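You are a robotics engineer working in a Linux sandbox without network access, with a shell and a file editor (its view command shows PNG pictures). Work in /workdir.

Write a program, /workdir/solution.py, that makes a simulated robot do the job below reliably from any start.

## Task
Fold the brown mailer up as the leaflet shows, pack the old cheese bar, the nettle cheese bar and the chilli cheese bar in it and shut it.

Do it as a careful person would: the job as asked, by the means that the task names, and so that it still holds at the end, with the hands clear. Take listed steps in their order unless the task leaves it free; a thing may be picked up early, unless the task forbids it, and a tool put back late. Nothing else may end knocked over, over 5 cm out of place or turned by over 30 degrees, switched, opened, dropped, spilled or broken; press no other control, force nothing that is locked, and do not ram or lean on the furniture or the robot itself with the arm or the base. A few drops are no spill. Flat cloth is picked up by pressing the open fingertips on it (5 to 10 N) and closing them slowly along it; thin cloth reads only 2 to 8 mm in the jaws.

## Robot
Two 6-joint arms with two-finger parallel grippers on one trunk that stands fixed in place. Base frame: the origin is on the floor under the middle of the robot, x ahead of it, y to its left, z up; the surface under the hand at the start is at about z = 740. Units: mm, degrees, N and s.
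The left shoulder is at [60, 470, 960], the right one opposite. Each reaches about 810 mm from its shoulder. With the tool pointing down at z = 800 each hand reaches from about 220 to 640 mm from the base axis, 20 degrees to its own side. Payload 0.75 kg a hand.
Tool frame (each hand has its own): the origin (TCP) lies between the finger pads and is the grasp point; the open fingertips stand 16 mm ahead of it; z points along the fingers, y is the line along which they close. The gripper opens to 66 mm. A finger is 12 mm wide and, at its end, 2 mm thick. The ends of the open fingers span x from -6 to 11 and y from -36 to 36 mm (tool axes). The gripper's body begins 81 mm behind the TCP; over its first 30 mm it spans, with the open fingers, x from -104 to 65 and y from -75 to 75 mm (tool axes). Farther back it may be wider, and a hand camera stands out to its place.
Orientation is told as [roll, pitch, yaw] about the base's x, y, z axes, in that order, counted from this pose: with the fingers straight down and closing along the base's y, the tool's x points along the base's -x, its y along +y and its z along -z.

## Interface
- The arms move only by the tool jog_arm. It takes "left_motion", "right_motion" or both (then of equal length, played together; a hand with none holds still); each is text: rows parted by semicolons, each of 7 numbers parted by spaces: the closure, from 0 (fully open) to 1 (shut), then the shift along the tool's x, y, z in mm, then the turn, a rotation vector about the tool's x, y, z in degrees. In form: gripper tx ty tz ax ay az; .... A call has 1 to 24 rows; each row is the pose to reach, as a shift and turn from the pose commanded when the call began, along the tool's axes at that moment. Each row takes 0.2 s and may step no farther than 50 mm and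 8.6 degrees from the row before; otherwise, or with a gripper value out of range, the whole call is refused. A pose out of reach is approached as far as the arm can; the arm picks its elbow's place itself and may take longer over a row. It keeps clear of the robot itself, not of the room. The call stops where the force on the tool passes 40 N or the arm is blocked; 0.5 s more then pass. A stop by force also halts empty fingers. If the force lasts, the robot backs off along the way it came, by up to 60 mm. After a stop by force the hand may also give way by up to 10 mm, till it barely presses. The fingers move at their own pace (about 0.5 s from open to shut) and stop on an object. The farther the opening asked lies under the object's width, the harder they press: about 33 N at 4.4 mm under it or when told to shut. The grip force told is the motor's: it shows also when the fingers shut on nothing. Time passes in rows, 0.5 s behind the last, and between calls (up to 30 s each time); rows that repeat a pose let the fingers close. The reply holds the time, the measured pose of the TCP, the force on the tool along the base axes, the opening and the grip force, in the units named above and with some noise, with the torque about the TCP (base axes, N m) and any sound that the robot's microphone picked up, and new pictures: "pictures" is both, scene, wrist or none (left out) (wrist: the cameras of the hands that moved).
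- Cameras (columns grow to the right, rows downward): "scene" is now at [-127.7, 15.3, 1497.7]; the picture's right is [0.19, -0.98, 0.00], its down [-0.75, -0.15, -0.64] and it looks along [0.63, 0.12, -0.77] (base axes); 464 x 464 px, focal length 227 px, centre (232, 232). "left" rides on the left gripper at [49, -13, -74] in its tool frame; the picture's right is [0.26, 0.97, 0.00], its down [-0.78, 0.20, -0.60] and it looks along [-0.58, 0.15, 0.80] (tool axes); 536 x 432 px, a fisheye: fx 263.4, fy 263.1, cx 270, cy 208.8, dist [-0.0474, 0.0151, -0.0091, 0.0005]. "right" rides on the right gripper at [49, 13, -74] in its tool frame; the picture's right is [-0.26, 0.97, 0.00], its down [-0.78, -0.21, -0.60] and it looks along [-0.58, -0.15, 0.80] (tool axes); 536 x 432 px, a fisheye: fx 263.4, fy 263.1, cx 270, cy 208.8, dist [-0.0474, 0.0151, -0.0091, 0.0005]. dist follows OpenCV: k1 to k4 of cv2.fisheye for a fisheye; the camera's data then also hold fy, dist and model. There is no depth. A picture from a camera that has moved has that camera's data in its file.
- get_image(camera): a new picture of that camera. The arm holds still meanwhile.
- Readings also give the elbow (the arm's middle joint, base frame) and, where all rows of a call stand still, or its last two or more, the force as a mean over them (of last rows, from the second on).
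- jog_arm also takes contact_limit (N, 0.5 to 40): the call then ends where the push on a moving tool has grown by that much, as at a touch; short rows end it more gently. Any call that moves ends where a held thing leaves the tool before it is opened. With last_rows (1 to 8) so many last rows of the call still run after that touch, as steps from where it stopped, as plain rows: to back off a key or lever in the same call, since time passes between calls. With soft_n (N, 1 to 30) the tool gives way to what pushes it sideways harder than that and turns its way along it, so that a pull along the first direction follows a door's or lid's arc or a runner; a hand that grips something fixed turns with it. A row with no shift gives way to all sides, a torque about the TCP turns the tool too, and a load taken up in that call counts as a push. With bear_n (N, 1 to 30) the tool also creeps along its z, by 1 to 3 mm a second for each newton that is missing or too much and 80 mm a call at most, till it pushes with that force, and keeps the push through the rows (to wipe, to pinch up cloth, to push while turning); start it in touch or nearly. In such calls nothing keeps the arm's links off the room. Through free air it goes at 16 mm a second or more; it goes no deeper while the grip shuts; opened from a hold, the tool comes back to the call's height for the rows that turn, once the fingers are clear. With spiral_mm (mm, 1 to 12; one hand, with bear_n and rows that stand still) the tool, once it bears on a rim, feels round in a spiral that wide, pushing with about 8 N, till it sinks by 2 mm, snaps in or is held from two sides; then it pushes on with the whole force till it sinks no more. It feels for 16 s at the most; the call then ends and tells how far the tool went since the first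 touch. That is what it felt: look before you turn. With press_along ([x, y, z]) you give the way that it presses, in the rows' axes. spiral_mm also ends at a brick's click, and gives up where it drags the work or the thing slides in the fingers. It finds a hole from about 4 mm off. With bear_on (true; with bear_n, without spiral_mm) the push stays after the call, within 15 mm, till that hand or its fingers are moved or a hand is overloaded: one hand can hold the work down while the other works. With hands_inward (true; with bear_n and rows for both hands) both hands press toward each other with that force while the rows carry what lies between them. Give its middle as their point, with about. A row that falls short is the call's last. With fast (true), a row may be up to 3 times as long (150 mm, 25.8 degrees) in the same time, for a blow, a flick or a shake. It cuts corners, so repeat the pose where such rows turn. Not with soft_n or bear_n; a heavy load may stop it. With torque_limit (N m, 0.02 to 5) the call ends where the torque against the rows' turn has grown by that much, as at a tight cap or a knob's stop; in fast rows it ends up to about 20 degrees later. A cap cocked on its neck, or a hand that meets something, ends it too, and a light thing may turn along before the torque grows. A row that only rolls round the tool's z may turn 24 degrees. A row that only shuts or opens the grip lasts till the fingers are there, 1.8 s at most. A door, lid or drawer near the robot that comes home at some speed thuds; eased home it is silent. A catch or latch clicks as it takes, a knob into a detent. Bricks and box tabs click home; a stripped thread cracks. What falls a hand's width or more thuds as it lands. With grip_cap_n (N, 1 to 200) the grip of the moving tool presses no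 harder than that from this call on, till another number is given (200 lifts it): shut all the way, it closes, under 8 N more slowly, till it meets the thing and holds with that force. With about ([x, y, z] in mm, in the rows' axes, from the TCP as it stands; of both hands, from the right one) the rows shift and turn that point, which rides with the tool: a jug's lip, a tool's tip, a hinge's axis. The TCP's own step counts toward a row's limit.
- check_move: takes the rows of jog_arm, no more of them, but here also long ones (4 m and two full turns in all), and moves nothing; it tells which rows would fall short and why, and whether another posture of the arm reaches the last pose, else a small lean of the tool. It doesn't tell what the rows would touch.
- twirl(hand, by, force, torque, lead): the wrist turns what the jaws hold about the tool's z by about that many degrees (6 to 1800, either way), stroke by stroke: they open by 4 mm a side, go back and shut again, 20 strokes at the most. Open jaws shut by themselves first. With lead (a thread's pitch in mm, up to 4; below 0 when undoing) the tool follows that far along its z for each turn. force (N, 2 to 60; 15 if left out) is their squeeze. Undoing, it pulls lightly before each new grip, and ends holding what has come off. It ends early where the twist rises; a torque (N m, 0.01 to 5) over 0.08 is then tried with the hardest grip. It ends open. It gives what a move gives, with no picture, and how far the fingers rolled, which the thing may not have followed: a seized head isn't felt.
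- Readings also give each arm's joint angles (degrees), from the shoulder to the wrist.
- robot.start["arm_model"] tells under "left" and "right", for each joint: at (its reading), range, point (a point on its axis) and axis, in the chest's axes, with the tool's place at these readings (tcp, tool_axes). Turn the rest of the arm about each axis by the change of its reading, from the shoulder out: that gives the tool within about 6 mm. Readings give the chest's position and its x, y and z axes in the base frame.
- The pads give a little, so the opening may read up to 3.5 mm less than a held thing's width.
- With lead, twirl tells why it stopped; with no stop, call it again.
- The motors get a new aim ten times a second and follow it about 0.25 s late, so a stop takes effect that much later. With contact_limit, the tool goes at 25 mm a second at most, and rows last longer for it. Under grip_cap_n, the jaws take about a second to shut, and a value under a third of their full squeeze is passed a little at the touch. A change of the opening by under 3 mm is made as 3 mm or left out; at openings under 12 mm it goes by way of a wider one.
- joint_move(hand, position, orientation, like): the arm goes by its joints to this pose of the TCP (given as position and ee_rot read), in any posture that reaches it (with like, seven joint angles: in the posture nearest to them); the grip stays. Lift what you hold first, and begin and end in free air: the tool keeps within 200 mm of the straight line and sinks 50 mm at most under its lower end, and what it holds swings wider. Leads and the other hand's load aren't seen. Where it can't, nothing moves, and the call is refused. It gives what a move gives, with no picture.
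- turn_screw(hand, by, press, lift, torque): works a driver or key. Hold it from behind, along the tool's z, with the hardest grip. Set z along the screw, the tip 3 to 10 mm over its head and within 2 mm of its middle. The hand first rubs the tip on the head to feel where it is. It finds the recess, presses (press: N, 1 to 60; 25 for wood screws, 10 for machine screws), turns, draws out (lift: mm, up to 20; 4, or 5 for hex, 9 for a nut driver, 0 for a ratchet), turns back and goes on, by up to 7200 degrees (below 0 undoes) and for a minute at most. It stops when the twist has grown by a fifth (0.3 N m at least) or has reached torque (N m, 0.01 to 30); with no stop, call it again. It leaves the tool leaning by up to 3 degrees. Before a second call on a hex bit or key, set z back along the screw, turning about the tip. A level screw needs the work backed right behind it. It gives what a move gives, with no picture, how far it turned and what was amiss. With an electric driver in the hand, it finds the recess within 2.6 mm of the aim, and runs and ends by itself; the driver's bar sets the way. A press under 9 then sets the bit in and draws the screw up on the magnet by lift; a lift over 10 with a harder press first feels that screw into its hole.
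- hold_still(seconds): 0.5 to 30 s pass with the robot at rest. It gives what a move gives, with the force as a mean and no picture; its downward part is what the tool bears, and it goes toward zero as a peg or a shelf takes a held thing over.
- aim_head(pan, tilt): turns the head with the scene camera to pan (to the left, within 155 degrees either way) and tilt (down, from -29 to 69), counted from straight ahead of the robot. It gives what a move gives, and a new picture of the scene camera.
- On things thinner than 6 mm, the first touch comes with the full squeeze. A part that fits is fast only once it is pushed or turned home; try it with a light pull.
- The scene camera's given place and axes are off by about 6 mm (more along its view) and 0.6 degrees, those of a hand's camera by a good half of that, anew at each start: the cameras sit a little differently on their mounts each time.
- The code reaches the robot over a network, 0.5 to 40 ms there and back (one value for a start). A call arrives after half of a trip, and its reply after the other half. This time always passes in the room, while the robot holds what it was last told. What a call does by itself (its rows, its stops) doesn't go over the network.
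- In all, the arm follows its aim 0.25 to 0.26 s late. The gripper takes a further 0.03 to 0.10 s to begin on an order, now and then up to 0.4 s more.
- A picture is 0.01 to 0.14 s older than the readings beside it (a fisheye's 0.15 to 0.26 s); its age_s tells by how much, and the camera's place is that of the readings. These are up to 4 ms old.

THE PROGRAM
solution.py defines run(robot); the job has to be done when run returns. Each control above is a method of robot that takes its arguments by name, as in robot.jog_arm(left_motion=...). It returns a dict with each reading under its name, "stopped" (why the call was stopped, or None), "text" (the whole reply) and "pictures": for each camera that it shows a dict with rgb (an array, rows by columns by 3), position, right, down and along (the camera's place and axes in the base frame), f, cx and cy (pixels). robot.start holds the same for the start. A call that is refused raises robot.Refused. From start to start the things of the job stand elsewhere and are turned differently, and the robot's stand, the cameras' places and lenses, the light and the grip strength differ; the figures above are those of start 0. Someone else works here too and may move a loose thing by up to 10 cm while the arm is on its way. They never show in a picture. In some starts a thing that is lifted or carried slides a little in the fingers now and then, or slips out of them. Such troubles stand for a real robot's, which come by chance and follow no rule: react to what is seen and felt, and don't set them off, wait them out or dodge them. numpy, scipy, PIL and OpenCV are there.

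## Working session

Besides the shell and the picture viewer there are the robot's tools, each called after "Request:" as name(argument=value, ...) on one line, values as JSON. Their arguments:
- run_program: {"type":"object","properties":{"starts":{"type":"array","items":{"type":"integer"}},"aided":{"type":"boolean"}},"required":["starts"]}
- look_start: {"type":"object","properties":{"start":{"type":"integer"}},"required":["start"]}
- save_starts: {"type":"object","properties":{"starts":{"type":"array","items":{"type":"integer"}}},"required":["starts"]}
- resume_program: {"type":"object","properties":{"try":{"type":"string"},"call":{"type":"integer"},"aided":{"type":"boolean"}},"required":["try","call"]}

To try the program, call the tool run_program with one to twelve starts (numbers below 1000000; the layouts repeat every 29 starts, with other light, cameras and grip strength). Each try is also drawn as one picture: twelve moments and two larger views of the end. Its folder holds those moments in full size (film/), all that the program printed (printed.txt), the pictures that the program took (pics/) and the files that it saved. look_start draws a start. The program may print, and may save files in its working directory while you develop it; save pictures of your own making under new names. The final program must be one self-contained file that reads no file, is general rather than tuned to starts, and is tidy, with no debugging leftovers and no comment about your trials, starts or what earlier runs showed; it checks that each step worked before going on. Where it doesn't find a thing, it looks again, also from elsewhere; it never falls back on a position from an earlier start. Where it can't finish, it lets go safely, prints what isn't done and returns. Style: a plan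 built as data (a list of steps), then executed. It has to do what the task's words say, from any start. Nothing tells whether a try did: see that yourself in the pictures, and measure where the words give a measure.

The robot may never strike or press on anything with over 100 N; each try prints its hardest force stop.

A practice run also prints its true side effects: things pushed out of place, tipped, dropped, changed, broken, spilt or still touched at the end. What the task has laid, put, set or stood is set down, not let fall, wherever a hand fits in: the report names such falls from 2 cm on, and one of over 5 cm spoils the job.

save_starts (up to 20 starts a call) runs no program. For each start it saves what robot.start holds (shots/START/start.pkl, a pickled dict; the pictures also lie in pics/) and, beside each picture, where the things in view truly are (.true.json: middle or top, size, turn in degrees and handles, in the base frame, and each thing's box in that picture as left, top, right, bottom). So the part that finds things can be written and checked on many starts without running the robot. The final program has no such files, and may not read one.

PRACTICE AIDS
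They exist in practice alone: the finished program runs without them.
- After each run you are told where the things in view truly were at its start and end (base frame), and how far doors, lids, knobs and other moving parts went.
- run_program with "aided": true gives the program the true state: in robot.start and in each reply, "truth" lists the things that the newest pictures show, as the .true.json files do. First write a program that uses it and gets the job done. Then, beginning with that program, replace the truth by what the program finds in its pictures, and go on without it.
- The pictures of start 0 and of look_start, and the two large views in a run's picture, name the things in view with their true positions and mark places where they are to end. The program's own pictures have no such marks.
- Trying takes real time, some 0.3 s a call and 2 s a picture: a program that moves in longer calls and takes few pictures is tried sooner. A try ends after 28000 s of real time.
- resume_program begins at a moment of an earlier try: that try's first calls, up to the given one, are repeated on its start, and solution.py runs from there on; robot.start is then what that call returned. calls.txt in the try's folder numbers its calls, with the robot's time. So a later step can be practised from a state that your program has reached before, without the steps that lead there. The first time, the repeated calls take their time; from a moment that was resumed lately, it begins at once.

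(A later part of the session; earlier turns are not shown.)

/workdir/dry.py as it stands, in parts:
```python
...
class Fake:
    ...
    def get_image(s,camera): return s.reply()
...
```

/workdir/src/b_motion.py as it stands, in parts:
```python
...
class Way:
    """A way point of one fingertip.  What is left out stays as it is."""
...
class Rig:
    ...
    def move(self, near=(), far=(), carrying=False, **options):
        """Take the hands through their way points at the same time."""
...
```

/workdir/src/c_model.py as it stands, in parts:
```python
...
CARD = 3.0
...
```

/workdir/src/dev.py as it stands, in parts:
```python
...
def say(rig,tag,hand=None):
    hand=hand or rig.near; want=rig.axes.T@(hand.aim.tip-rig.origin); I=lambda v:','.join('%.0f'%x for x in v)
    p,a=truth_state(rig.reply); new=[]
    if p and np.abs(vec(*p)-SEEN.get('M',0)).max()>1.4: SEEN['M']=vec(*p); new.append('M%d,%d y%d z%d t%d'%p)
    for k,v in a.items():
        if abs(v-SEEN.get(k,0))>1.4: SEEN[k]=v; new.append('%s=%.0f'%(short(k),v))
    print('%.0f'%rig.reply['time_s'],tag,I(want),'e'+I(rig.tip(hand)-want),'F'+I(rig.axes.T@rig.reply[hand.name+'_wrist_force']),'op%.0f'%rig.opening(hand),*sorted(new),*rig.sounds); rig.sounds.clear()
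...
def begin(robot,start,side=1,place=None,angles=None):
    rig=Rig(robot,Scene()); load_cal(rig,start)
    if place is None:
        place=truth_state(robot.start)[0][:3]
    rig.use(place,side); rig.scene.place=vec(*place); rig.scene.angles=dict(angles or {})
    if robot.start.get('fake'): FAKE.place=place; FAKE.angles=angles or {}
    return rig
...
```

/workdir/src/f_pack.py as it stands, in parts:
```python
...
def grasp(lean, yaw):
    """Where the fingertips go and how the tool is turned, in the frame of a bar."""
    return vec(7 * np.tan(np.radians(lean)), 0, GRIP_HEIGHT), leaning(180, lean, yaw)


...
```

```bash
cd /workdir && cat src/f_pack.py src/g_close.py src/dev.py src/x1.py src/x2.py dry.py; sed -n '/^def run/,$p' runs/040_start19/solution.py
```

```text
# ---------------------------------------------------------------- the bars

BAR_GRIP = 5        # N; soft food keeps a dent from about 7 N on
GRIP_HEIGHT = 6     # of the fingertips over what the bar lies on


def grasp(lean, yaw):
    """Where the fingertips go and how the tool is turned, in the frame of a bar."""
    return vec(7 * np.tan(np.radians(lean)), 0, GRIP_HEIGHT), leaning(180, lean, yaw)


def plan_grasp(rig, bar, leans):
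    """The best way to take a bar: (hand, the frame that the grasp is meant in, lean, yaw), or None."""
    best = (0, None)
    for hand in rig.hands.values():
        points = rig.obstacles(hand)
        for end, skew, (yaw, lean) in itertools.product((0, 180), (0, -10, 10, -20, 20), leans):
            place = bar + (0, 0, end + skew)
            rig.use(place, hand.side)
            at, turn = grasp(lean, yaw)
            aims = [rig.target(hand.aim, Way(at=at + (0, 0, z), turn=turn, finger=0, gap=OPEN)) for z in (70, 35, 0)]
            q = rig.posture(hand, aims)
            if q is None:
                continue
            stretch = max(np.linalg.norm(aim.tcp - HAND * aim.tool[:, 2] - SHOULDER[hand.side]) for aim in aims)
            free = min(clearance(aim.tcp, aim.tool, OPEN, points) for aim in aims)
            if stretch < 594 and free > 2 and abs(q[5]) > 14:
                score = 200 + 2 * min(free, 15) - 1.5 * abs(skew) - 0.3 * lean - 0.3 * max(stretch - 540, 0) + min(room(q), 15) - 10 * (q[5] < 0)
                best = max(best, (score, (hand, place, lean, yaw)), key=lambda rated: rated[0])
    return best[1]


def take(rig, hand, place, lean, yaw):
    """Grip a bar across its width and lift it."""
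    rig.use(place, hand.side)
    at, turn = grasp(lean, yaw)
    down = [Way(at=at + (0, 0, 25), gap=OPEN, time=0.6), Way(at=at, speed=40)]
    rig.jump(hand, Way(at=at + (0, 0, 70), turn=turn, finger=0), down)
    rig.move(down)
    rig.move([Way(gap=BAR[1], grip=0, time=0.6), Way(time=1.4)], grip_cap_n=BAR_GRIP)
    say(rig, 'grip')
    if abs(rig.opening(hand) - BAR[1]) > 5:
        raise Trouble('the fingers missed the bar')
    hand.loaded = True
    rig.move([Way(by=(0, 0, 15), speed=40), Way(by=(0, 0, 55))], carrying=True)


def put_in(rig, lean, yaw, y):
    """Set the held bar down on the floor of the box, and push it on if its place is near a wall."""
    at, turn = grasp(lean, yaw)
    at = at + (4, np.clip(y, -34, 34), CARD)
    down = [Way(at=at + (0, 0, 80), speed=120), Way(at=at + (0, 0, 12)), Way(at=at - (0, 0, 1), speed=20), Way(time=0.4)]
    rig.jump(rig.near, Way(at=(at[0] - 10, 190, at[2] + 85), turn=turn), down)
    rig.move(down, carrying=True)
    say(rig, 'down')
    rig.near.loaded = False
    rig.move([Way(gap=BAR[1] + 8, time=0.6), Way(time=0.4), Way(by=(0, 0, 24), speed=50)], grip_cap_n=200)
    if abs(y) > 34:
        way = np.sign(y)
        rig.move([Way(at=(at[0], way * 34 - way * 40, at[2] + 24), gap=0, time=0.8), Way(by=(0, 0, -22)),
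                  Way(at=(at[0], y - way * (BAR[1] / 2 + 7), at[2] + 2), speed=30), Way(time=0.4), Way(by=(0, -way * 6, 20))])
    rig.move([Way(at=(at[0] - 15, 0, 100)), Way(at=(at[0] - 25, 200, 120), speed=150)])
    say(rig, 'off')


# ---------------------------------------------------------------- the lid

def crease_tuck(rig):
    """Grip the tuck flap by its end and roll it forward, holding its crease still so that the lid stays up."""
    def roll(lid, tuck, out=0):
        angles = {**rig.scene.angles, 'lid': lid, 'tuck': tuck}
        axes = folded(angles)['tuck'][0] @ aimed(vec(-cos(65), -sin(65), 0), vec(sin(65), -cos(65), 0))
        return Way(at=on('tuck', angles, TUCK_X + 20, 66) - out * axes[:, 2], turn=axes, finger=0)

    bend = [roll(6, 20), roll(10, 50), roll(10, 80), roll(10, 108)]
    rig.jump(rig.near, roll(0, 0, 70), [roll(0, 0)] + bend)
    rig.move([Way(gap=50, time=0.6), roll(0, 0), Way(gap=CARD, grip=0, time=1.0), Way()])
    say(rig, 'clamp')
    rig.move(bend)
    say(rig, 'bent')
    rig.wait(3)
    rig.move([roll(5, 85), roll(0, 64), Way(gap=36, time=0.6), roll(0, 64, 70)])
    say(rig, 'off')


def curl(rig, flap, spot, turn, angles, lid):
    """Way points that take a flap round its crease with the front finger, the other one backing the lid."""
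    ways = []
    for angle in angles:
        state = {**rig.scene.angles, 'lid': np.interp(angle, (60, 110), (lid, 0)), flap: angle}
        at = on(flap, state, *spot, -1)
        axes, shift = folded(state)['lid']
        behind = (at - shift) @ axes[:, 2] / (turn[:, 1] @ axes[:, 2])
        gap = np.clip(behind + np.interp(angle, (90, 120), (12, 0)), 0, OPEN) if angle > 60 else 50
        ways.append(Way(at=at + np.interp(angle, (0, 90), (3, 0)) * vec(1, 0, 0), turn=turn, finger=1, gap=gap, speed=50))
    return ways


def overbend_tuck(rig, over):
    turn = leaning(90, 35, 90)
    ways = curl(rig, 'tuck', (TUCK_X + 36, 20), turn, np.linspace(70, over, 6), 3)
    rig.jump(rig.near, Way(at=ways[0].at + (0, 30, 45), turn=turn, finger=1), ways)
    rig.move([Way(gap=ways[0].gap, time=0.6)] + ways)
    say(rig, 'over')
    rig.wait(8)
    rig.move(ways[-2:0:-1] + [Way(by=(0, 30, 50))])
    say(rig, 'off')


def hold_front(rig):
    """Grip the front wall with the far hand."""
    turn = leaning(-90, 25, -90)
    spot = vec(-WALL_X - 1.5, -15, 24)
    ways = [Way(at=spot + (-2, -25, 55), gap=26, time=0.6), Way(at=spot), Way(gap=CARD, grip=0, time=0.8), Way(push=(0, 0, -6))]
    rig.jump(rig.far, Way(at=spot + (-15, -50, 80), turn=turn, finger=0), ways)
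    rig.move(far=ways)


def let_front_go(rig):
    rig.move(far=[Way(gap=26, push=(0, 0, 0), time=0.6), Way(by=(-3, -25, 55)), Way(by=(-15, -120, 30), speed=150)])


def fold_wing(rig, over):
    turn = leaning(90, 62, 90)
    ways = curl(rig, ('wing', 1), (177, WING_Y + 37), turn, np.linspace(0, over, 9), 6)
    hold_front(rig)
    rig.jump(rig.near, Way(at=ways[0].at + (32, 50, 25), turn=turn, finger=1), ways)
    rig.move([Way(at=ways[0].at + (28, 0, 0), gap=50, time=0.6)])
    for way in ways:
        rig.move([way]); say(rig, 'w')
    rig.wait(8)
    rig.move(ways[-2:3:-1] + [Way(by=(0, 70, 30))])
    let_front_go(rig)
    say(rig, 'off')


def close_lid(rig):
    def push(lid, force=0, off=0):
        angles = {**rig.scene.angles, 'lid': lid}
        if lid > 20:
            angles['back'] = 89
        return Way(at=on('lid', angles, 221, 10, -np.interp(lid, (0, 30), (6, 1)) - off), turn=leaning(90, np.interp(lid, (0, 90), (35, 15)), 90),
                   finger=0, gap=0, push=force * folded(angles)['lid'][0][:, 2], speed=50)

    ways = [push(lid, 1) for lid in (0, 15, 30, 45, 60, 75, 90)] + [push(90, 8), push(91, 18)]
    start = push(0, 0, 18)
    rig.jump(rig.near, Way(at=start.at + (0, 25, 45), turn=start.turn, finger=0), ways)
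    rig.move([Way(gap=0, time=0.8), start])
    for way in ways:
        rig.move([way]); say(rig, 'l')
    rig.wait(8)
    rig.move([push(90), Way(by=(0, 0, 30), speed=30), Way(by=(0, 150, 80), speed=150)], pictures='both')
    say(rig, 'off')
# ---- development aids
import pickle, sys
np.set_printoptions(precision=1, suppress=True, linewidth=200)
TN={'front wall':'front','back wall':'back','lid':'lid','tuck':'tuck','tuck flap':'tuck','lid tuck':'tuck'}
for _s,_n in ((1,'left'),(-1,'right')):
    for _a,_b in (('front ear','front ear'),('back ear','back ear'),('lid wing','wing'),('outer wall','outer'),('wall top','top'),('inner wall','inner')): TN[_n+' '+_a]=(_b,_s)
def things(r):
    t=r.get('truth',[]); return t.get('things',[]) if isinstance(t,dict) else t
def short(k): return k[0] if isinstance(k,str) else 'LR'[k[1]<0]+''.join(w[0] for w in k[0].split())
def truth_state(r):
    place=None; ang={}
    for t in things(r):
        if t['name']=='brown mailer': place=(t['centre'][0],t['centre'][1],t['yaw']+90,t['centre'][2],t['tilt'])
        elif 'now' in t: ang[TN.get(t['name'][13:],t['name'])]=t['now']
    return place,ang
def truth(r):
    p,a=truth_state(r)
    return ('M%d,%d y%d z%d t%d '%p if p else '')+' '.join(sorted('%s=%.0f'%(short(k),v) for k,v in a.items() if abs(v)>1.5))
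SEEN={}
def say(rig,tag,hand=None):
    hand=hand or rig.near; want=rig.axes.T@(hand.aim.tip-rig.origin); I=lambda v:','.join('%.0f'%x for x in v)
    p,a=truth_state(rig.reply); new=[]
    if p and np.abs(vec(*p)-SEEN.get('M',0)).max()>1.4: SEEN['M']=vec(*p); new.append('M%d,%d y%d z%d t%d'%p)
    for k,v in a.items():
        if abs(v-SEEN.get(k,0))>1.4: SEEN[k]=v; new.append('%s=%.0f'%(short(k),v))
    print('%.0f'%rig.reply['time_s'],tag,I(want),'e'+I(rig.tip(hand)-want),'F'+I(rig.axes.T@rig.reply[hand.name+'_wrist_force']),'op%.0f'%rig.opening(hand),*sorted(new),*rig.sounds); rig.sounds.clear()
def onwall(rig):
    p,a=truth_state(rig.reply)
    if not p: return
    A=side_angles(*[a.get((k,rig.side),0) for k in ('outer','top','inner')]); R,t=folded(A)['inner',1]; q=R.T@(rig.tip(rig.near)-t)
    print('      (%.0f,%.0f,%.0f) L%.0f off%.0f'%(*A.values(),q[1]-INNER_Y,q[2]))
def load_cal(rig,start):
    for h in rig.hands.values():
        h.errors=np.array(CAL[start][h.name][:17]); h.settle(rig.reply)
def resync(rig,up=0):
    for h in rig.hands.values():
        rig.jump(h,Way(by=(0,0,up)))
CAL={0: {'left': [4.4, 2.643, 2.583, -0.138, 0.531, 0.221, -0.452, -0.331, 0.334, 1.763, 0.679, -0.225, -0.948, 0.254, 0.249, 0.119, 0.012, -0.875, 0.319, 6.774, -0.062, -0.026, -0.319], 'right': [-0.889, 0.668, 3.574, -0.301, 0.269, 0.252, 0.514, 0.008, 0.061, -1.721, -1.622, 1.266, -0.775, 0.254, -0.487, 0.071, 0.003, 3.469, 2.195, -1.043, 0.025, -0.082, 0.269]}, 19: {'left': [-1.367, -0.338, 2.196, -0.058, 0.414, 0.055, -0.112, 0.173, -0.43, 0.436, -0.444, 5.434, -0.72, 0.261, -0.512, 0.133, 0.18, 0.148, -1.1, -1.126, 0.008, 0.157, -0.114], 'right': [8.313, -1.715, 2.891, -0.13, 1.053, -0.004, -0.009, -0.804, -0.114, 0.097, 2.141, -0.525, -0.991, 0.021, 0.122, -0.025, -0.344, -1.521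, 2.411, -4.498, -0.034, -0.108, 0.086]}}
for _s in CAL.values():
    for _v in _s.values(): _v[2]-=3
np.set_printoptions(suppress=True)
def begin(robot,start,side=1,place=None,angles=None):
    rig=Rig(robot,Scene()); load_cal(rig,start)
    if place is None:
        place=truth_state(robot.start)[0][:3]
    rig.use(place,side); rig.scene.place=vec(*place); rig.scene.angles=dict(angles or {})
    if robot.start.get('fake'): FAKE.place=place; FAKE.angles=angles or {}
    return rig
def locate(rig,side,place,**ang):
    if rig.robot.start.get('fake'): FAKE.place=place; FAKE.angles.update(ang); a=FAKE.angles
    else: p,a=truth_state(rig.reply); place=p[:3]
    rig.use(place,side); rig.scene.place=vec(*place); rig.scene.angles.update(a); return a

def foot(rig,tag=''):
    p,a=truth_state(rig.reply)
    if not p: return
    v=[a.get((k,rig.side),0) for k in ('outer','top','inner')]; q=on(('inner',1),side_angles(*v),0,229)
    print('  ',tag,'(%.1f,%.1f,%.1f) foot %.1f,%.1f op%.1f ff%.0f'%(*v,q[1],q[2],rig.opening(rig.near),rig.reply[rig.near.name+'_finger_force']),'F',np.round(rig.reply[rig.near.name+'_wrist_force']))
def run(robot):
    A={'back':86,'front':86,**{(k,s):v for s in (1,-1) for k,v in (('back ear',90),('front ear',90),('outer',90),('top',88),('inner',92))}}
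    P=(377,20,-2)
    rig=begin(robot,19,side=1,place=P,angles=A); sc=rig.scene
    sc.bars={'old':vec(411,369,-141),'nettle':vec(654,180,-92),'chilli':vec(436,-393,121)}
    if not robot.start.get('fake'): resync(rig)
    LE=[(180,l) for l in (16,22,28)]+[(0,28)]
    for name,y in (('old',-58),('nettle',58),('chilli',0)):
        bar=sc.bars.pop(name)
        g=plan_grasp(rig,bar,LE)
        if g is None:
            g=plan_grasp(rig,bar,[(y_,l) for y_ in (0,180) for l in (34,40,46)]); print(name,'far',g[0].name,g[1:])
            take(rig,*g); at,turn=grasp(*g[2:]); bar=vec(500,300,g[1][2]); rig.use(bar,g[0].side)
            rig.jump(g[0],Way(at=at+(0,0,70),turn=turn)); rig.move([Way(at=at+(0,0,10)),Way(at=at-(0,0,1),speed=20),Way(time=.4)],carrying=True); g[0].loaded=False
            rig.move([Way(gap=OPEN,time=.6),Way(time=.4),Way(by=(0,0,60))],grip_cap_n=200); say(rig,'moved')
            g=plan_grasp(rig,bar,LE)
        print(name,g[0].name,g[1:])
        take(rig,*g); locate(rig,g[0].side,P); put_in(rig,*g[2:],y*g[0].side)
def run(robot):
    rig=begin(robot,19)
    def st(k):
        tcp,tool=rig.near.true_pose(rig.near.joints(rig.reply)); y=rig.axes.T@tool[:,1]; p,a=truth_state(rig.reply)
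        return '(%.1f f%.1f op%.1f %.0fN)'%(np.degrees(np.arcsin(y[2])),a.get(k,-9),rig.opening(rig.near),rig.reply[rig.near.name+'_finger_force'])
    ready(rig,rig.far,leaning(0,0,0))
    for i,(side,k,crease,toward,yaw,length,cap,F) in enumerate(((1,'front',(-59,40),180,90,60,15,27),(1,('inner',1),(0,INNER_Y),90,0,58.5,15,27),(-1,('inner',-1),(0,INNER_Y),90,0,58.5,11,22))):
        p,a=truth_state(rig.reply); rig.use(p[:3],side); tl=2
        outward = vec(cos(toward), sin(toward), 0)
        finger = -1 if cos(yaw + 90 - toward) > 0 else 1
        spot = vec(*crease, CARD) - 4 * outward
        ready(rig, rig.near, leaning(toward, 2, yaw), [Way(at=spot, turn=leaning(toward, -34, yaw), finger=finger)])
        rig.move([Way(at=spot + (0, 0, 55), turn=leaning(toward, tl, yaw),finger=finger, gap=OPEN, speed=150), Way(at=spot + (0, 0, 7), speed=120),
                  Way(at=spot, speed=20), Way(push=(0, 0, -F), time=0.4)],grip_cap_n=200)
        rig.move([Way(gap=length+2, grip=0), Way(time=0.2)], grip_cap_n=cap); o=[st(k)]
        for top in (8,16,24,34):
            rig.move([Way(turn=leaning(toward, -top, yaw),time=.6)]); o.append(st(k))
            if rig.opening(rig.near)<53: break
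        print(k,cap,F,*o)
        rig.move([Way(gap=OPEN, time=0.4), Way(time=0.2), Way(push=(0, 0, 0)), Way(by=(0, 0, 25)),Way(by=(0,50,70))], grip_cap_n=200,pictures='both')
        print(truth(rig.reply))
"""offline dry run: python3 dry.py [draw rows...]  (runs solution.py against a kinematic robot, prints clearances)"""
import sys, pickle, numpy as np, cv2, itertools
from scipy.spatial import ConvexHull
G={}; exec(open('solution.py').read(),G); globals().update({k:v for k,v in G.items() if not k.startswith('__')})
def box(x,y,z): return np.array(list(itertools.product(x,y,z)),float)
def parts(gap):
    f=np.array([(10,0,16),(-1,0,16),(10,2.5,16),(-1,2.5,16),(19,25,-34),(19,3,-34),(-18,25,-34),(-18,3,-34),(22,28,-72),(22,4,-72),(-24,4,-75),(-24,28,-75)],float)+[0,gap/2,0]
    return {'f+':f,'f-':f*[1,-1,1],'rail':box((-25,25),(-75,75),(-81,-100)),'motor':box((-45,35),(-35,35),(-81,-140)),'d405':box((-104,-60),(-21,21),(-92,-135)),'fish':box((35,65),(-28,28),(-70,-105)),'wrist':box((-28,28),(-28,28),(-140,-220))}
def cloud(v,step=6):
    h=ConvexHull(v); P=[]
    for a,b in {tuple(sorted((s[i],s[(i+1)%3]))) for s in h.simplices for i in range(3)}: P.append(np.linspace(v[a],v[b],int(np.linalg.norm(v[a]-v[b])/step)+2))
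    return np.concatenate(P),h.equations
_c={}
def solids(gap):
    g=round(gap)
    if g not in _c: _c[g]={k:cloud(v) for k,v in parts(g).items()}
    return _c[g]
PP={}
for n,p in PANELS.items():
    o=p.outline; X,Y=np.meshgrid(np.arange(o[:,0].min(),o[:,0].max(),3.),np.arange(o[:,1].min(),o[:,1].max(),3.))
    P=[q for q in zip(X.ravel(),Y.ravel()) if cv2.pointPolygonTest(o.astype(np.float32),q,False)>=0]+[tuple(q) for a,b in zip(o,np.roll(o,1,0)) for q in np.linspace(a,b,20)]
    PP[n]=np.c_[np.array(P),np.full(len(P),1.5)]
def sd(P,eq): return (P@eq[:,:3].T+eq[:,3]).max(1).min()
BASE=cloud(box((-100,185),(-600,600),(790,833)),1e9)[1]
class Fake:
    class Refused(Exception): pass
    def __init__(s,start):
        s.start=pickle.load(open('shots/%d/start.pkl'%start,'rb')); s.t=0; s.start['fake']=True; s.q={}; s.gap={}; s.place=(0,0,0); s.angles={}; s.snaps=[]; s.worst={}; s.rig=None; s.lim={}
        for n in ('left','right'): s.q[n]=np.array(s.start[n+'_joint angles']); s.gap[n]=66.
    def reply(s):
        r={'stopped':None,'time_s':s.t,'pictures':{},'fake':True}
        for n,sd_ in (('left',1),('right',-1)):
            p,R=chain(sd_,s.q[n])[:2]; r.update({n+'_position':p.tolist(),n+'_ee_rot':Rotation.from_matrix(R@DOWN).as_euler('xyz',degrees=True).tolist(),n+'_joint angles':s.q[n].tolist(),n+'_opening':round(s.rig.hands[sd_].aim.gap,1) if s.rig else 66,n+'_wrist_force':[0,0,0],n+'_finger_force':0})
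        return r
    def check(s,aims):
        pose={h:(a.tcp,a.tool,a.gap) for h,a in aims.items()}; F=folded(s.angles); B=rot(0,0,s.place[2]); o=vec(*s.place[:2],740); s.snaps.append((pose,dict(s.angles),s.place))
        def note(k,v): s.worst[k]=min(s.worst.get(k,99),v)
        for h,(p,R,g) in pose.items():
            for k,(P,eq) in solids(g).items():
                W=P@R.T+p; nm=h.name[0]+'.'+k
                note(nm+'/table',(W[P[:,2]<8][:,2]).min()-740); note(nm+'/base',sd(W,BASE))
                for n in PANELS:
                    Q=((PP[n]@F[n][0].T+F[n][1])@B.T+o-p)@R; note(nm+'/'+(short(n) if n not in('floor',) else 'fl'),sd(Q,eq)-1.5)
                if h.side>0:
                    p2,R2,g2=pose[s.rig.hands[-1]]
                    for k2,(P2,eq2) in solids(g2).items(): note(nm+'/r.'+k2,min(sd((W-p2)@R2,eq2),sd((P2@R2.T+p2-p)@R,eq)))
    def report(s,tag):
        print('   %-10s t=%.0f #%d'%(tag,s.t,len(s.snaps)-1),' '.join('%s:%.0f'%(k,v) for k,v in sorted(s.worst.items(),key=lambda x:x[1]) if v<(2 if '.f+' in k[:4] or '.f-' in k[:4] else 12) and not (k[2]=='f' and k[3] in '+-' and v>-2.5 and '/r.' not in k))[:230],'|',' '.join('%s reach%.0f q4[%.0f,%.0f] q5[%.0f,%.0f] q6[%.0f,%.0f]'%(n[0],max(np.linalg.norm(chain(1,q)[3][4]-SHOULDER[1]) for q in Q),*[f(np.array(Q)[:,j]) for j in (4,5,6) for f in (min,max)]) for n,Q in s.lim.items())); s.worst={}; s.lim={}
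    def joint_move(s,hand,position,orientation,like):
        h=s.rig.hands[1 if hand=='left' else -1]; q0=s.q[hand]; q1=np.array(like)
        for t in np.linspace(0,1,9)[1:]:
            aims={x:x.aim for x in s.rig.hands.values()}; aims[h]=Aim(*h.true_pose(q0+(q1-q0)*t),gap=h.aim.gap); s.check(aims)
        s.t+=.8+np.abs(q1-q0).max()/60; s.q[hand]=q1; return s.reply()
    def jog_arm(s,**k):
        for n in ('left','right'):
            if n+'_motion' in k:
                rows=np.array([[float(x) for x in r.split()] for r in k[n+'_motion'].split(';')]); d=np.diff(np.vstack([np.zeros(7),rows]),axis=0)
                st=[np.linalg.norm(rotvec(rot(*a[4:]).T@rot(*b[4:]))) for a,b in zip(np.vstack([np.zeros(7),rows]),rows)]
                if np.linalg.norm(d[:,1:4],axis=1).max()>50 or max(st)>8.6: print('   REFUSED step',np.linalg.norm(d[:,1:4],axis=1).max(),max(st))
                s.q[n]=s.rig.hands[1 if n=='left' else -1].q
        s.t+=len(rows)*.2+.5; return s.reply()
    def hold_still(s,seconds): s.t+=seconds; return s.reply()
    def get_image(s,camera): return s.reply()
fake=Fake(19)
_move=Rig.move; _init=Rig.__init__
def init(self,robot,scene): _init(self,robot,scene); fake.rig=self
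def move(self,near=(),far=(),**o):
    paths={h:self.path(h.aim,w) for h,w in ((self.near,near),(self.far,far)) if w}; n=max(map(len,paths.values()))
    for i in range(n):
        aims={h:h.aim for h in self.hands.values()}; aims.update({h:p[min(i,len(p)-1)] for h,p in paths.items()})
        if i%2==1 or i==n-1: fake.check(aims)
    for h,p in paths.items():
        q=h.q
        for a in p:
            op=h.readings_for(a.tcp,a.tool)
            if op: q2=nearest(op,q); q=q+wrap(q2-q); fake.lim.setdefault(h.name,[]).append(q)
    _move(self,near,far,**o)
Rig.__init__=init; Rig.move=move
def say_(rig,tag,hand=None):
    fake.report(tag); fake.angles.update(G.get('EXPECT',{}).get(tag,{}))
G['say']=say_; G['FAKE']=fake
def draw(idx):
    out=[]
    for i in idx:
        pose,ang,place=fake.snaps[i]; F=folded(ang); B=rot(0,0,place[2]); o=vec(*place[:2],740); row=[]
        for V,c0 in ((np.array([[0,-1,0],[-1,0,0],[0,0,1.]]),(260,260)),(np.array([[0,-1,0],[0,0,-1],[-1,0,0.]]),(260,380)),(np.array([[1,0,0],[0,0,-1],[0,-1,0.]]),(200,380))):
            im=np.full((400,480,3),255,np.uint8); pr=lambda P:((((P-o)@V.T)[:,:2]+c0)*8).astype(np.int32)
            for n,p in PANELS.items(): cv2.polylines(im,[pr((np.c_[p.outline,np.full(len(p.outline),1.5)]@F[n][0].T+F[n][1])@B.T+o)],True,(30,100,170),1,cv2.LINE_AA,3)
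            for h,(p,R,g) in pose.items():
                for k,v in parts(g).items(): cv2.polylines(im,[cv2.convexHull(pr(v@R.T+p))],True,(200,0,0) if h.side>0 else (0,130,0),1,cv2.LINE_AA,3)
            cv2.polylines(im,[cv2.convexHull(pr(box((-100,185),(-600,600),(790,833))))],True,(180,180,180),1,8,3); cv2.putText(im,str(i),(5,15),0,.5,(0,0,0)); row.append(im)
        out.append(np.hstack(row))
    cv2.imwrite('tmp/a.png',np.vstack(out))
try: G['run'](fake)
except Trouble as e: fake.report('TROUBLE'); print(e)
if len(sys.argv)>1: draw([int(x) for x in sys.argv[1:]])
def run(robot):
    rig=begin(robot,19,place=(370,39,-5))
    slide(rig,vec(370,39,-5),vec(297,70,8))
    locate(rig,1,(297,70,8))
    rig.jump(rig.far,Way(at=(40,-260,130),turn=leaning(-90,20),finger=0))
    raise_back(rig,vec(380,10,0))
    locate(rig,1,(380,10,0),back=85)
    raise_front(rig)
    for side in (1,-1):
        a=locate(rig,side,(380,10,0),front=85)
        rig.move(far=hold_floor(rig))
        fold_ear(rig,'back',a.get('back',80),146); fold_ear(rig,'front',a.get('front',80),142)
        if robot.start.get('fake'): FAKE.angles.update({('back ear',side):88,('front ear',side):90})
        if side<0: stand_walls(rig)
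        rig.move(far=let_floor_go(),pictures='both'); say(rig,'end')
    locate(rig,-1,(380,10,0))
    roll_side(rig)
```

```bash
cd /workdir && cat > b.sh <<'EOF'
#!/bin/bash
# b.sh exp.py -> solution.py
cd /workdir/src; cat a_geom.py b_motion.py c_model.py $(ls d_*.py e_*.py f_*.py g_*.py h_*.py 2>/dev/null) dev.py "$@" > ../solution.py
EOF
./b.sh x1.py && time python3 dry.py
```

```text
old left (array([ 411.,  369., -141.]), 16, 180)
   grip       t=6 #16  | l reach406 q4[13,14] q5[52,60] q6[32,35]
   down       t=16 #38  | l reach551 q4[-18,14] q5[42,66] q6[-128,35]
   off        t=24 #56  | l reach547 q4[-18,-16] q5[43,61] q6[-131,-118]
nettle far left (array([654., 180., -72.]), 46, 0)
   grip       t=32 #81  | l reach573 q4[49,52] q5[49,52] q6[-92,-88]
   moved      t=40 #102  | l reach572 q4[48,78] q5[43,53] q6[-139,-86]
nettle left (array([500., 300., -72.]), 16, 180)
   grip       t=49 #119  | l reach439 q4[18,21] q5[39,46] q6[101,105]
   down       t=59 #139  | l reach494 q4[-19,21] q5[40,56] q6[-128,106]
   off        t=68 #157  | l reach522 q4[-19,-16] q5[43,61] q6[-131,-118]
chilli right (array([ 436., -393.,  121.]), 16, 180)
   grip       t=74 #174  | r reach403 q4[17,19] q5[47,55] q6[49,52]
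   down       t=84 #195  | r reach559 q4[-20,19] q5[44,66] q6[-110,53]
   off        t=89 #205  | r reach554 q4[-20,-17] q5[45,67] q6[-111,-106]
real	0m8.843s
user	0m8.733s
sys	0m0.095s
```

Request:
resume_program(try="runs/050_start19", call=177, aided=true)

```text
start 19: the program crashed; ended at 548 s after 35 calls; force stops 1, the hardest at 44 N; side effects: cheese mailer right side is still touched; cheese mailer right roll is still touched; bar chilli is still touched; picture: runs/051_start19/film.png
truly, at the start (base frame, mm): brown mailer middle [370.0, 39.0, 741.0], turned -95.0 degrees; old cheese bar middle [411.0, 369.0, 749.0], turned -141.0 degrees; brown mailer inside top [374.0, 39.0, 743.0], turned -95.0 degrees; nettle cheese bar middle [654.0, 180.0, 749.0], turned -92.0 degrees; chilli cheese bar middle [436.0, -393.0, 749.0], turned 121.0 degrees; brown mailer left inner wall middle [387.0, 236.0, 741.0], turned to 0.0 degrees (shut 90.0, open 0.0); brown mailer left wall top middle [384.0, 204.0, 741.0], turned to 0.0 degrees (shut 90.0, open 0.0); brown mailer left outer wall middle [382.0, 172.0, 741.0], turned to -0.0 degrees (shut 90.0, open 0.0); brown mailer left back ear middle [468.0, 157.0, 741.0], turned to 0.0 degrees (shut 90.0, open 0.0); brown mailer left front ear middle [294.0, 172.0, 741.0], turned to -0.0 degrees (shut 90.0, open 0.0); brown mailer right wall top middle [356.0, -126.0, 741.0], turned to 0.0 degrees (shut 90.0, open 0.0); brown mailer right inner wall middle [353.0, -158.0, 741.0], turned to 0.0 degrees (shut 90.0, open 0.0); brown mailer right outer wall middle [359.0, -93.0, 741.0], turned to -0.0 degrees (shut 90.0, open 0.0); brown mailer right front ear middle [272.0, -79.0, 741.0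], turned to -0.0 degrees (shut 90.0, open 0.0); brown mailer left lid wing middle [556.0, 137.0, 741.0], turned to 0.0 degrees (shut 90.0, open 0.0); brown mailer right back ear middle [446.0, -94.0, 741.0], turned to 0.0 degrees (shut 90.0, open 0.0)
truly, at the end (base frame, mm): brown mailer middle [308.0, 27.0, 741.0], turned -70.0 degrees; old cheese bar middle [337.0, -17.0, 752.0], turned 21.0 degrees; brown mailer inside top [312.0, 28.0, 743.0], turned -70.0 degrees; nettle cheese bar middle [417.0, 53.0, 749.0], turned -4.0 degrees; chilli cheese bar middle [327.0, -51.0, 809.0], turned 14.0 degrees; brown mailer right wall top middle [343.0, -66.0, 800.0], turned to 90.1 degrees (shut 90.0, open 0.0); brown mailer right outer wall middle [344.0, -70.0, 771.0], turned to 90.4 degrees (shut 90.0, open 0.0); brown mailer right lid wing middle [376.0, -69.0, 852.0], turned to -0.2 degrees (shut 90.0, open 0.0); brown mailer lid middle [337.0, 38.0, 851.0], turned to 29.6 degrees (shut 90.0, open 0.0); brown mailer left lid wing middle [297.0, 144.0, 852.0], turned to 0.1 degrees (shut 90.0, open 0.0); brown mailer front wall middle [253.0, 6.0, 771.0], turned to 89.5 degrees (shut 90.0, open 0.0); brown mailer back wall middle [364.0, 47.0, 771.0], turned to 89.8 degrees (shut 90.0, open 0.0); brown mailer tuck flap middle [299.0, 23.0, 923.0], turned to -0.0 degrees (shut 90.0, open 0.0); brown mailer left back ear middle [304.0, 132.0, 770.0], turned to 89.5 degrees (shut 90.0, open 0.0); brown mailer left wall top middle [273.0, 121.0, 800.0], turned to 94.4 degrees (shut 90.0, open 0.0); brown mailer left outer wall middle [272.0, 124.0, 771.0], turned to 89.6 degrees (shut 90.0, open 0.0)
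truly, parts that move: brown mailer left inner wall turns from 90 (shut) to 0 (open) degrees: 0 at the start, 0 to 91.5 on the way, 84.8 at the end; brown mailer left wall top turns from 90 (shut) to 0 (open) degrees: 0 at the start, 0 to 95 on the way, 94.4 at the end; brown mailer left outer wall turns from 90 (shut) to 0 (open) degrees: -0 at the start, -0 to 89.6 on the way, 89.6 at the end; brown mailer left back ear turns from 90 (shut) to 0 (open) degrees: 0 at the start, 0 to 89.5 on the way, 89.5 at the end; brown mailer left front ear turns from 90 (shut) to 0 (open) degrees: -0 at the start, -0 to 89.5 on the way, 89.5 at the end; brown mailer right wall top turns from 90 (shut) to 0 (open) degrees: 0 at the start, 0 to 90.1 on the way, 90.1 at the end; brown mailer right inner wall turns from 90 (shut) to 0 (open) degrees: 0 at the start, 0 to 108.6 on the way, 89.2 at the end; brown mailer right outer wall turns from 90 (shut) to 0 (open) degrees: -0 at the start, -0 to 90.4 on the way, 90.4 at the end
old left (array([ 411.,  369., -141.]), 16, 180)
466 grip 2,-0,6 e1,-0,-1 F-1,-0,6 op46 Lbe=90 Li=91 Lo=90 Lt=88 M377,20 y-2 z741 t0 Ri=92 Ro=90 Rt=87 f=89
475 down 6,-34,8 e-1,-1,1 F1,-2,2 op46 Lfe=90 b=89
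484 off -19,200,120 e0,-1,2 F6,-6,-2 op0
nettle far left (array([654., 180., -72.]), 46, 0)
494 grip 7,-0,6 e2,2,4 F-5,-10,3 op46
502 moved 7,-0,65 e0,-1,-1 F3,7,-6 op66
nettle left (array([500., 300., -72.]), 16, 180)
512 grip 2,-0,6 e-0,-0,0 F-0,-0,5 op46
522 down 6,34,8 e13,-7,29 F-5,11,27 op46 Li=85 Lt=95 M315,-55 y19 z763 t21 Ri=90 Rt=89 Rw=-8 l=57
531 off -19,200,120 e-1,-3,3 F6,-5,-2 op0 M316,-65 y13 z741 t0 Rw=-1 l=31
chilli right (array([ 436., -393.,  121.]), 16, 180)
538 grip 2,-0,6 e0,0,-1 F-1,1,5 op46
Traceback (most recent call last):
  File "solution.py", line 991, in run
    take(rig,*g); locate(rig,g[0].side,P); put_in(rig,*g[2:],y*g[0].side)
                                           ~~~~~~^^^^^^^^^^^^^^^^^^^^^^^^
  File "solution.py", line 816, in put_in
    rig.move(down, carrying=True)
    ~~~~~~~~^^^^^^^^^^^^^^^^^^^^^
  File "solution.py", line 338, in move
    raise Trouble(stop)
<run_path>.Trouble: stopped in row 15 (right hand): the force on the tool passed its limit at 44 N (the readings are from after the stop); the commanded pose is now the measured one
```

View /workdir/runs/051_start19/film.png

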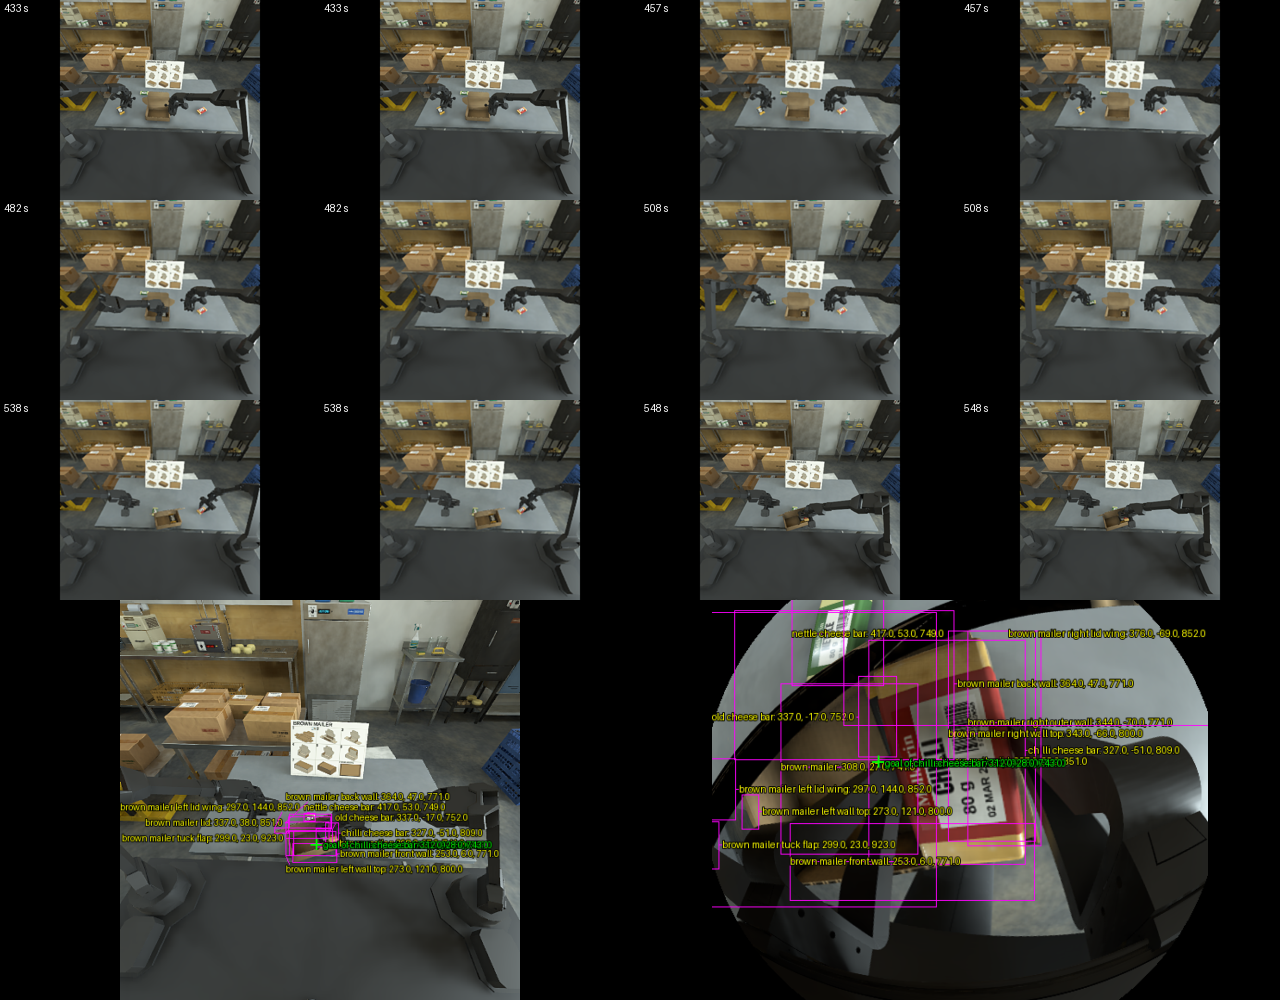

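```bash
cd /workdir && tail -n 36 runs/051_start19/calls.txt | cut -c1-260; ls runs/051_start19 runs/051_start19/film
```

```text
177 456.8 s jog_arm
178 457.6 s joint_move
179 458.3 s joint_move
180 460.1 s joint_move
181 462.1 s jog_arm
182 465.8 s jog_arm
183 467.5 s jog_arm
184 470.4 s joint_move
185 475.1 s jog_arm
186 477.8 s jog_arm
187 481.6 s jog_arm
188 484.5 s jog_arm
189 486.6 s joint_move
190 487.7 s joint_move
191 489.6 s jog_arm
192 493.5 s jog_arm
193 495.4 s jog_arm
194 497.3 s joint_move
195 499.6 s jog_arm
196 502.3 s jog_arm
197 506.1 s joint_move
198 508.2 s jog_arm
199 512.1 s jog_arm
200 513.8 s jog_arm
201 517.6 s joint_move
202 521.7 s jog_arm
203 524.2 s jog_arm
204 528.0 s jog_arm
205 530.9 s jog_arm
206 532.7 s joint_move
207 534.6 s jog_arm
208 538.3 s jog_arm
209 540.1 s jog_arm
210 543.6 s joint_move
211 544.6 s joint_move
212 548.0 s jog_arm
runs/051_start19:
calls.txt
film
film.png
printed.txt
solution.py

runs/051_start19/film:
00_433s.png
01_433s.png
02_457s.png
03_457s.png
04_482s.png
05_482s.png
06_508s.png
07_508s.png
08_538s.png
09_538s.png
10_548s.png
11_548s.png
```

```bash
cd /workdir && python3 dry.py 124 126 128 130 >/dev/null
```

```text
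(no output)
```

View /workdir/tmp/a.png

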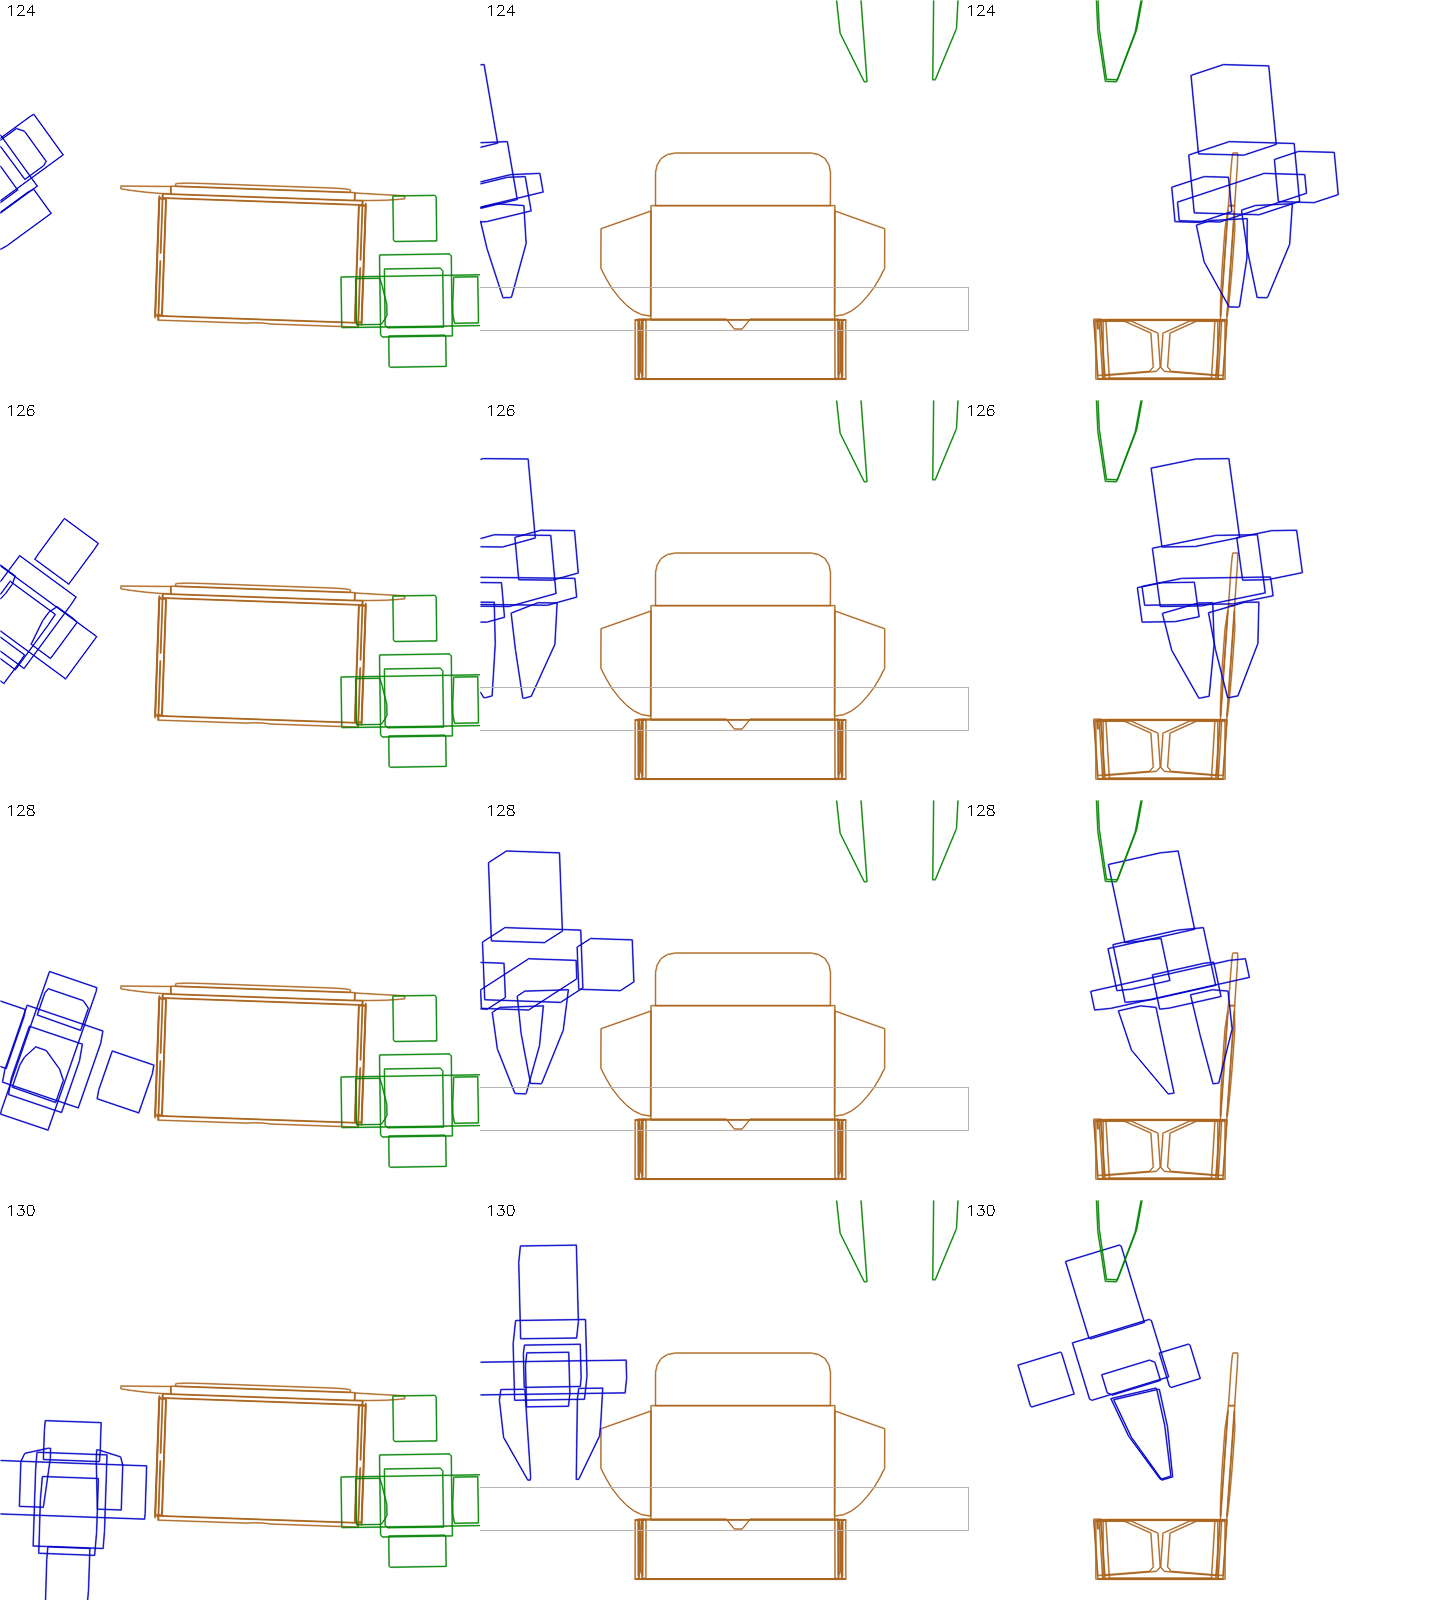

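```bash
cd /workdir && cat > src/x2.py <<'EOF'
def run(robot):
    A={'back':86,'front':86,**{(k,s):v for s in (1,-1) for k,v in (('back ear',90),('front ear',90),('outer',90),('top',88),('inner',92))}}
    P=(377,20,-2)
    rig=begin(robot,19,side=1,place=P,angles=A); sc=rig.scene
    say(rig,'start'); print(robot.start['text'][:900])
    robot.get_image(camera='scene')
    at, turn = grasp(16, 180); at = at + (4, 34, CARD)
    rig.near.aim.grip=0
    for w in [Way(at=at + (0, y, 80), turn=turn, speed=120) for y in (120,80,40,0)]+[Way(at=at + (0, 0, 12))]:
        rig.move([w],pictures='scene'); say(rig,'w')
EOF
./b.sh x2.py
```

```text
(no output)
```

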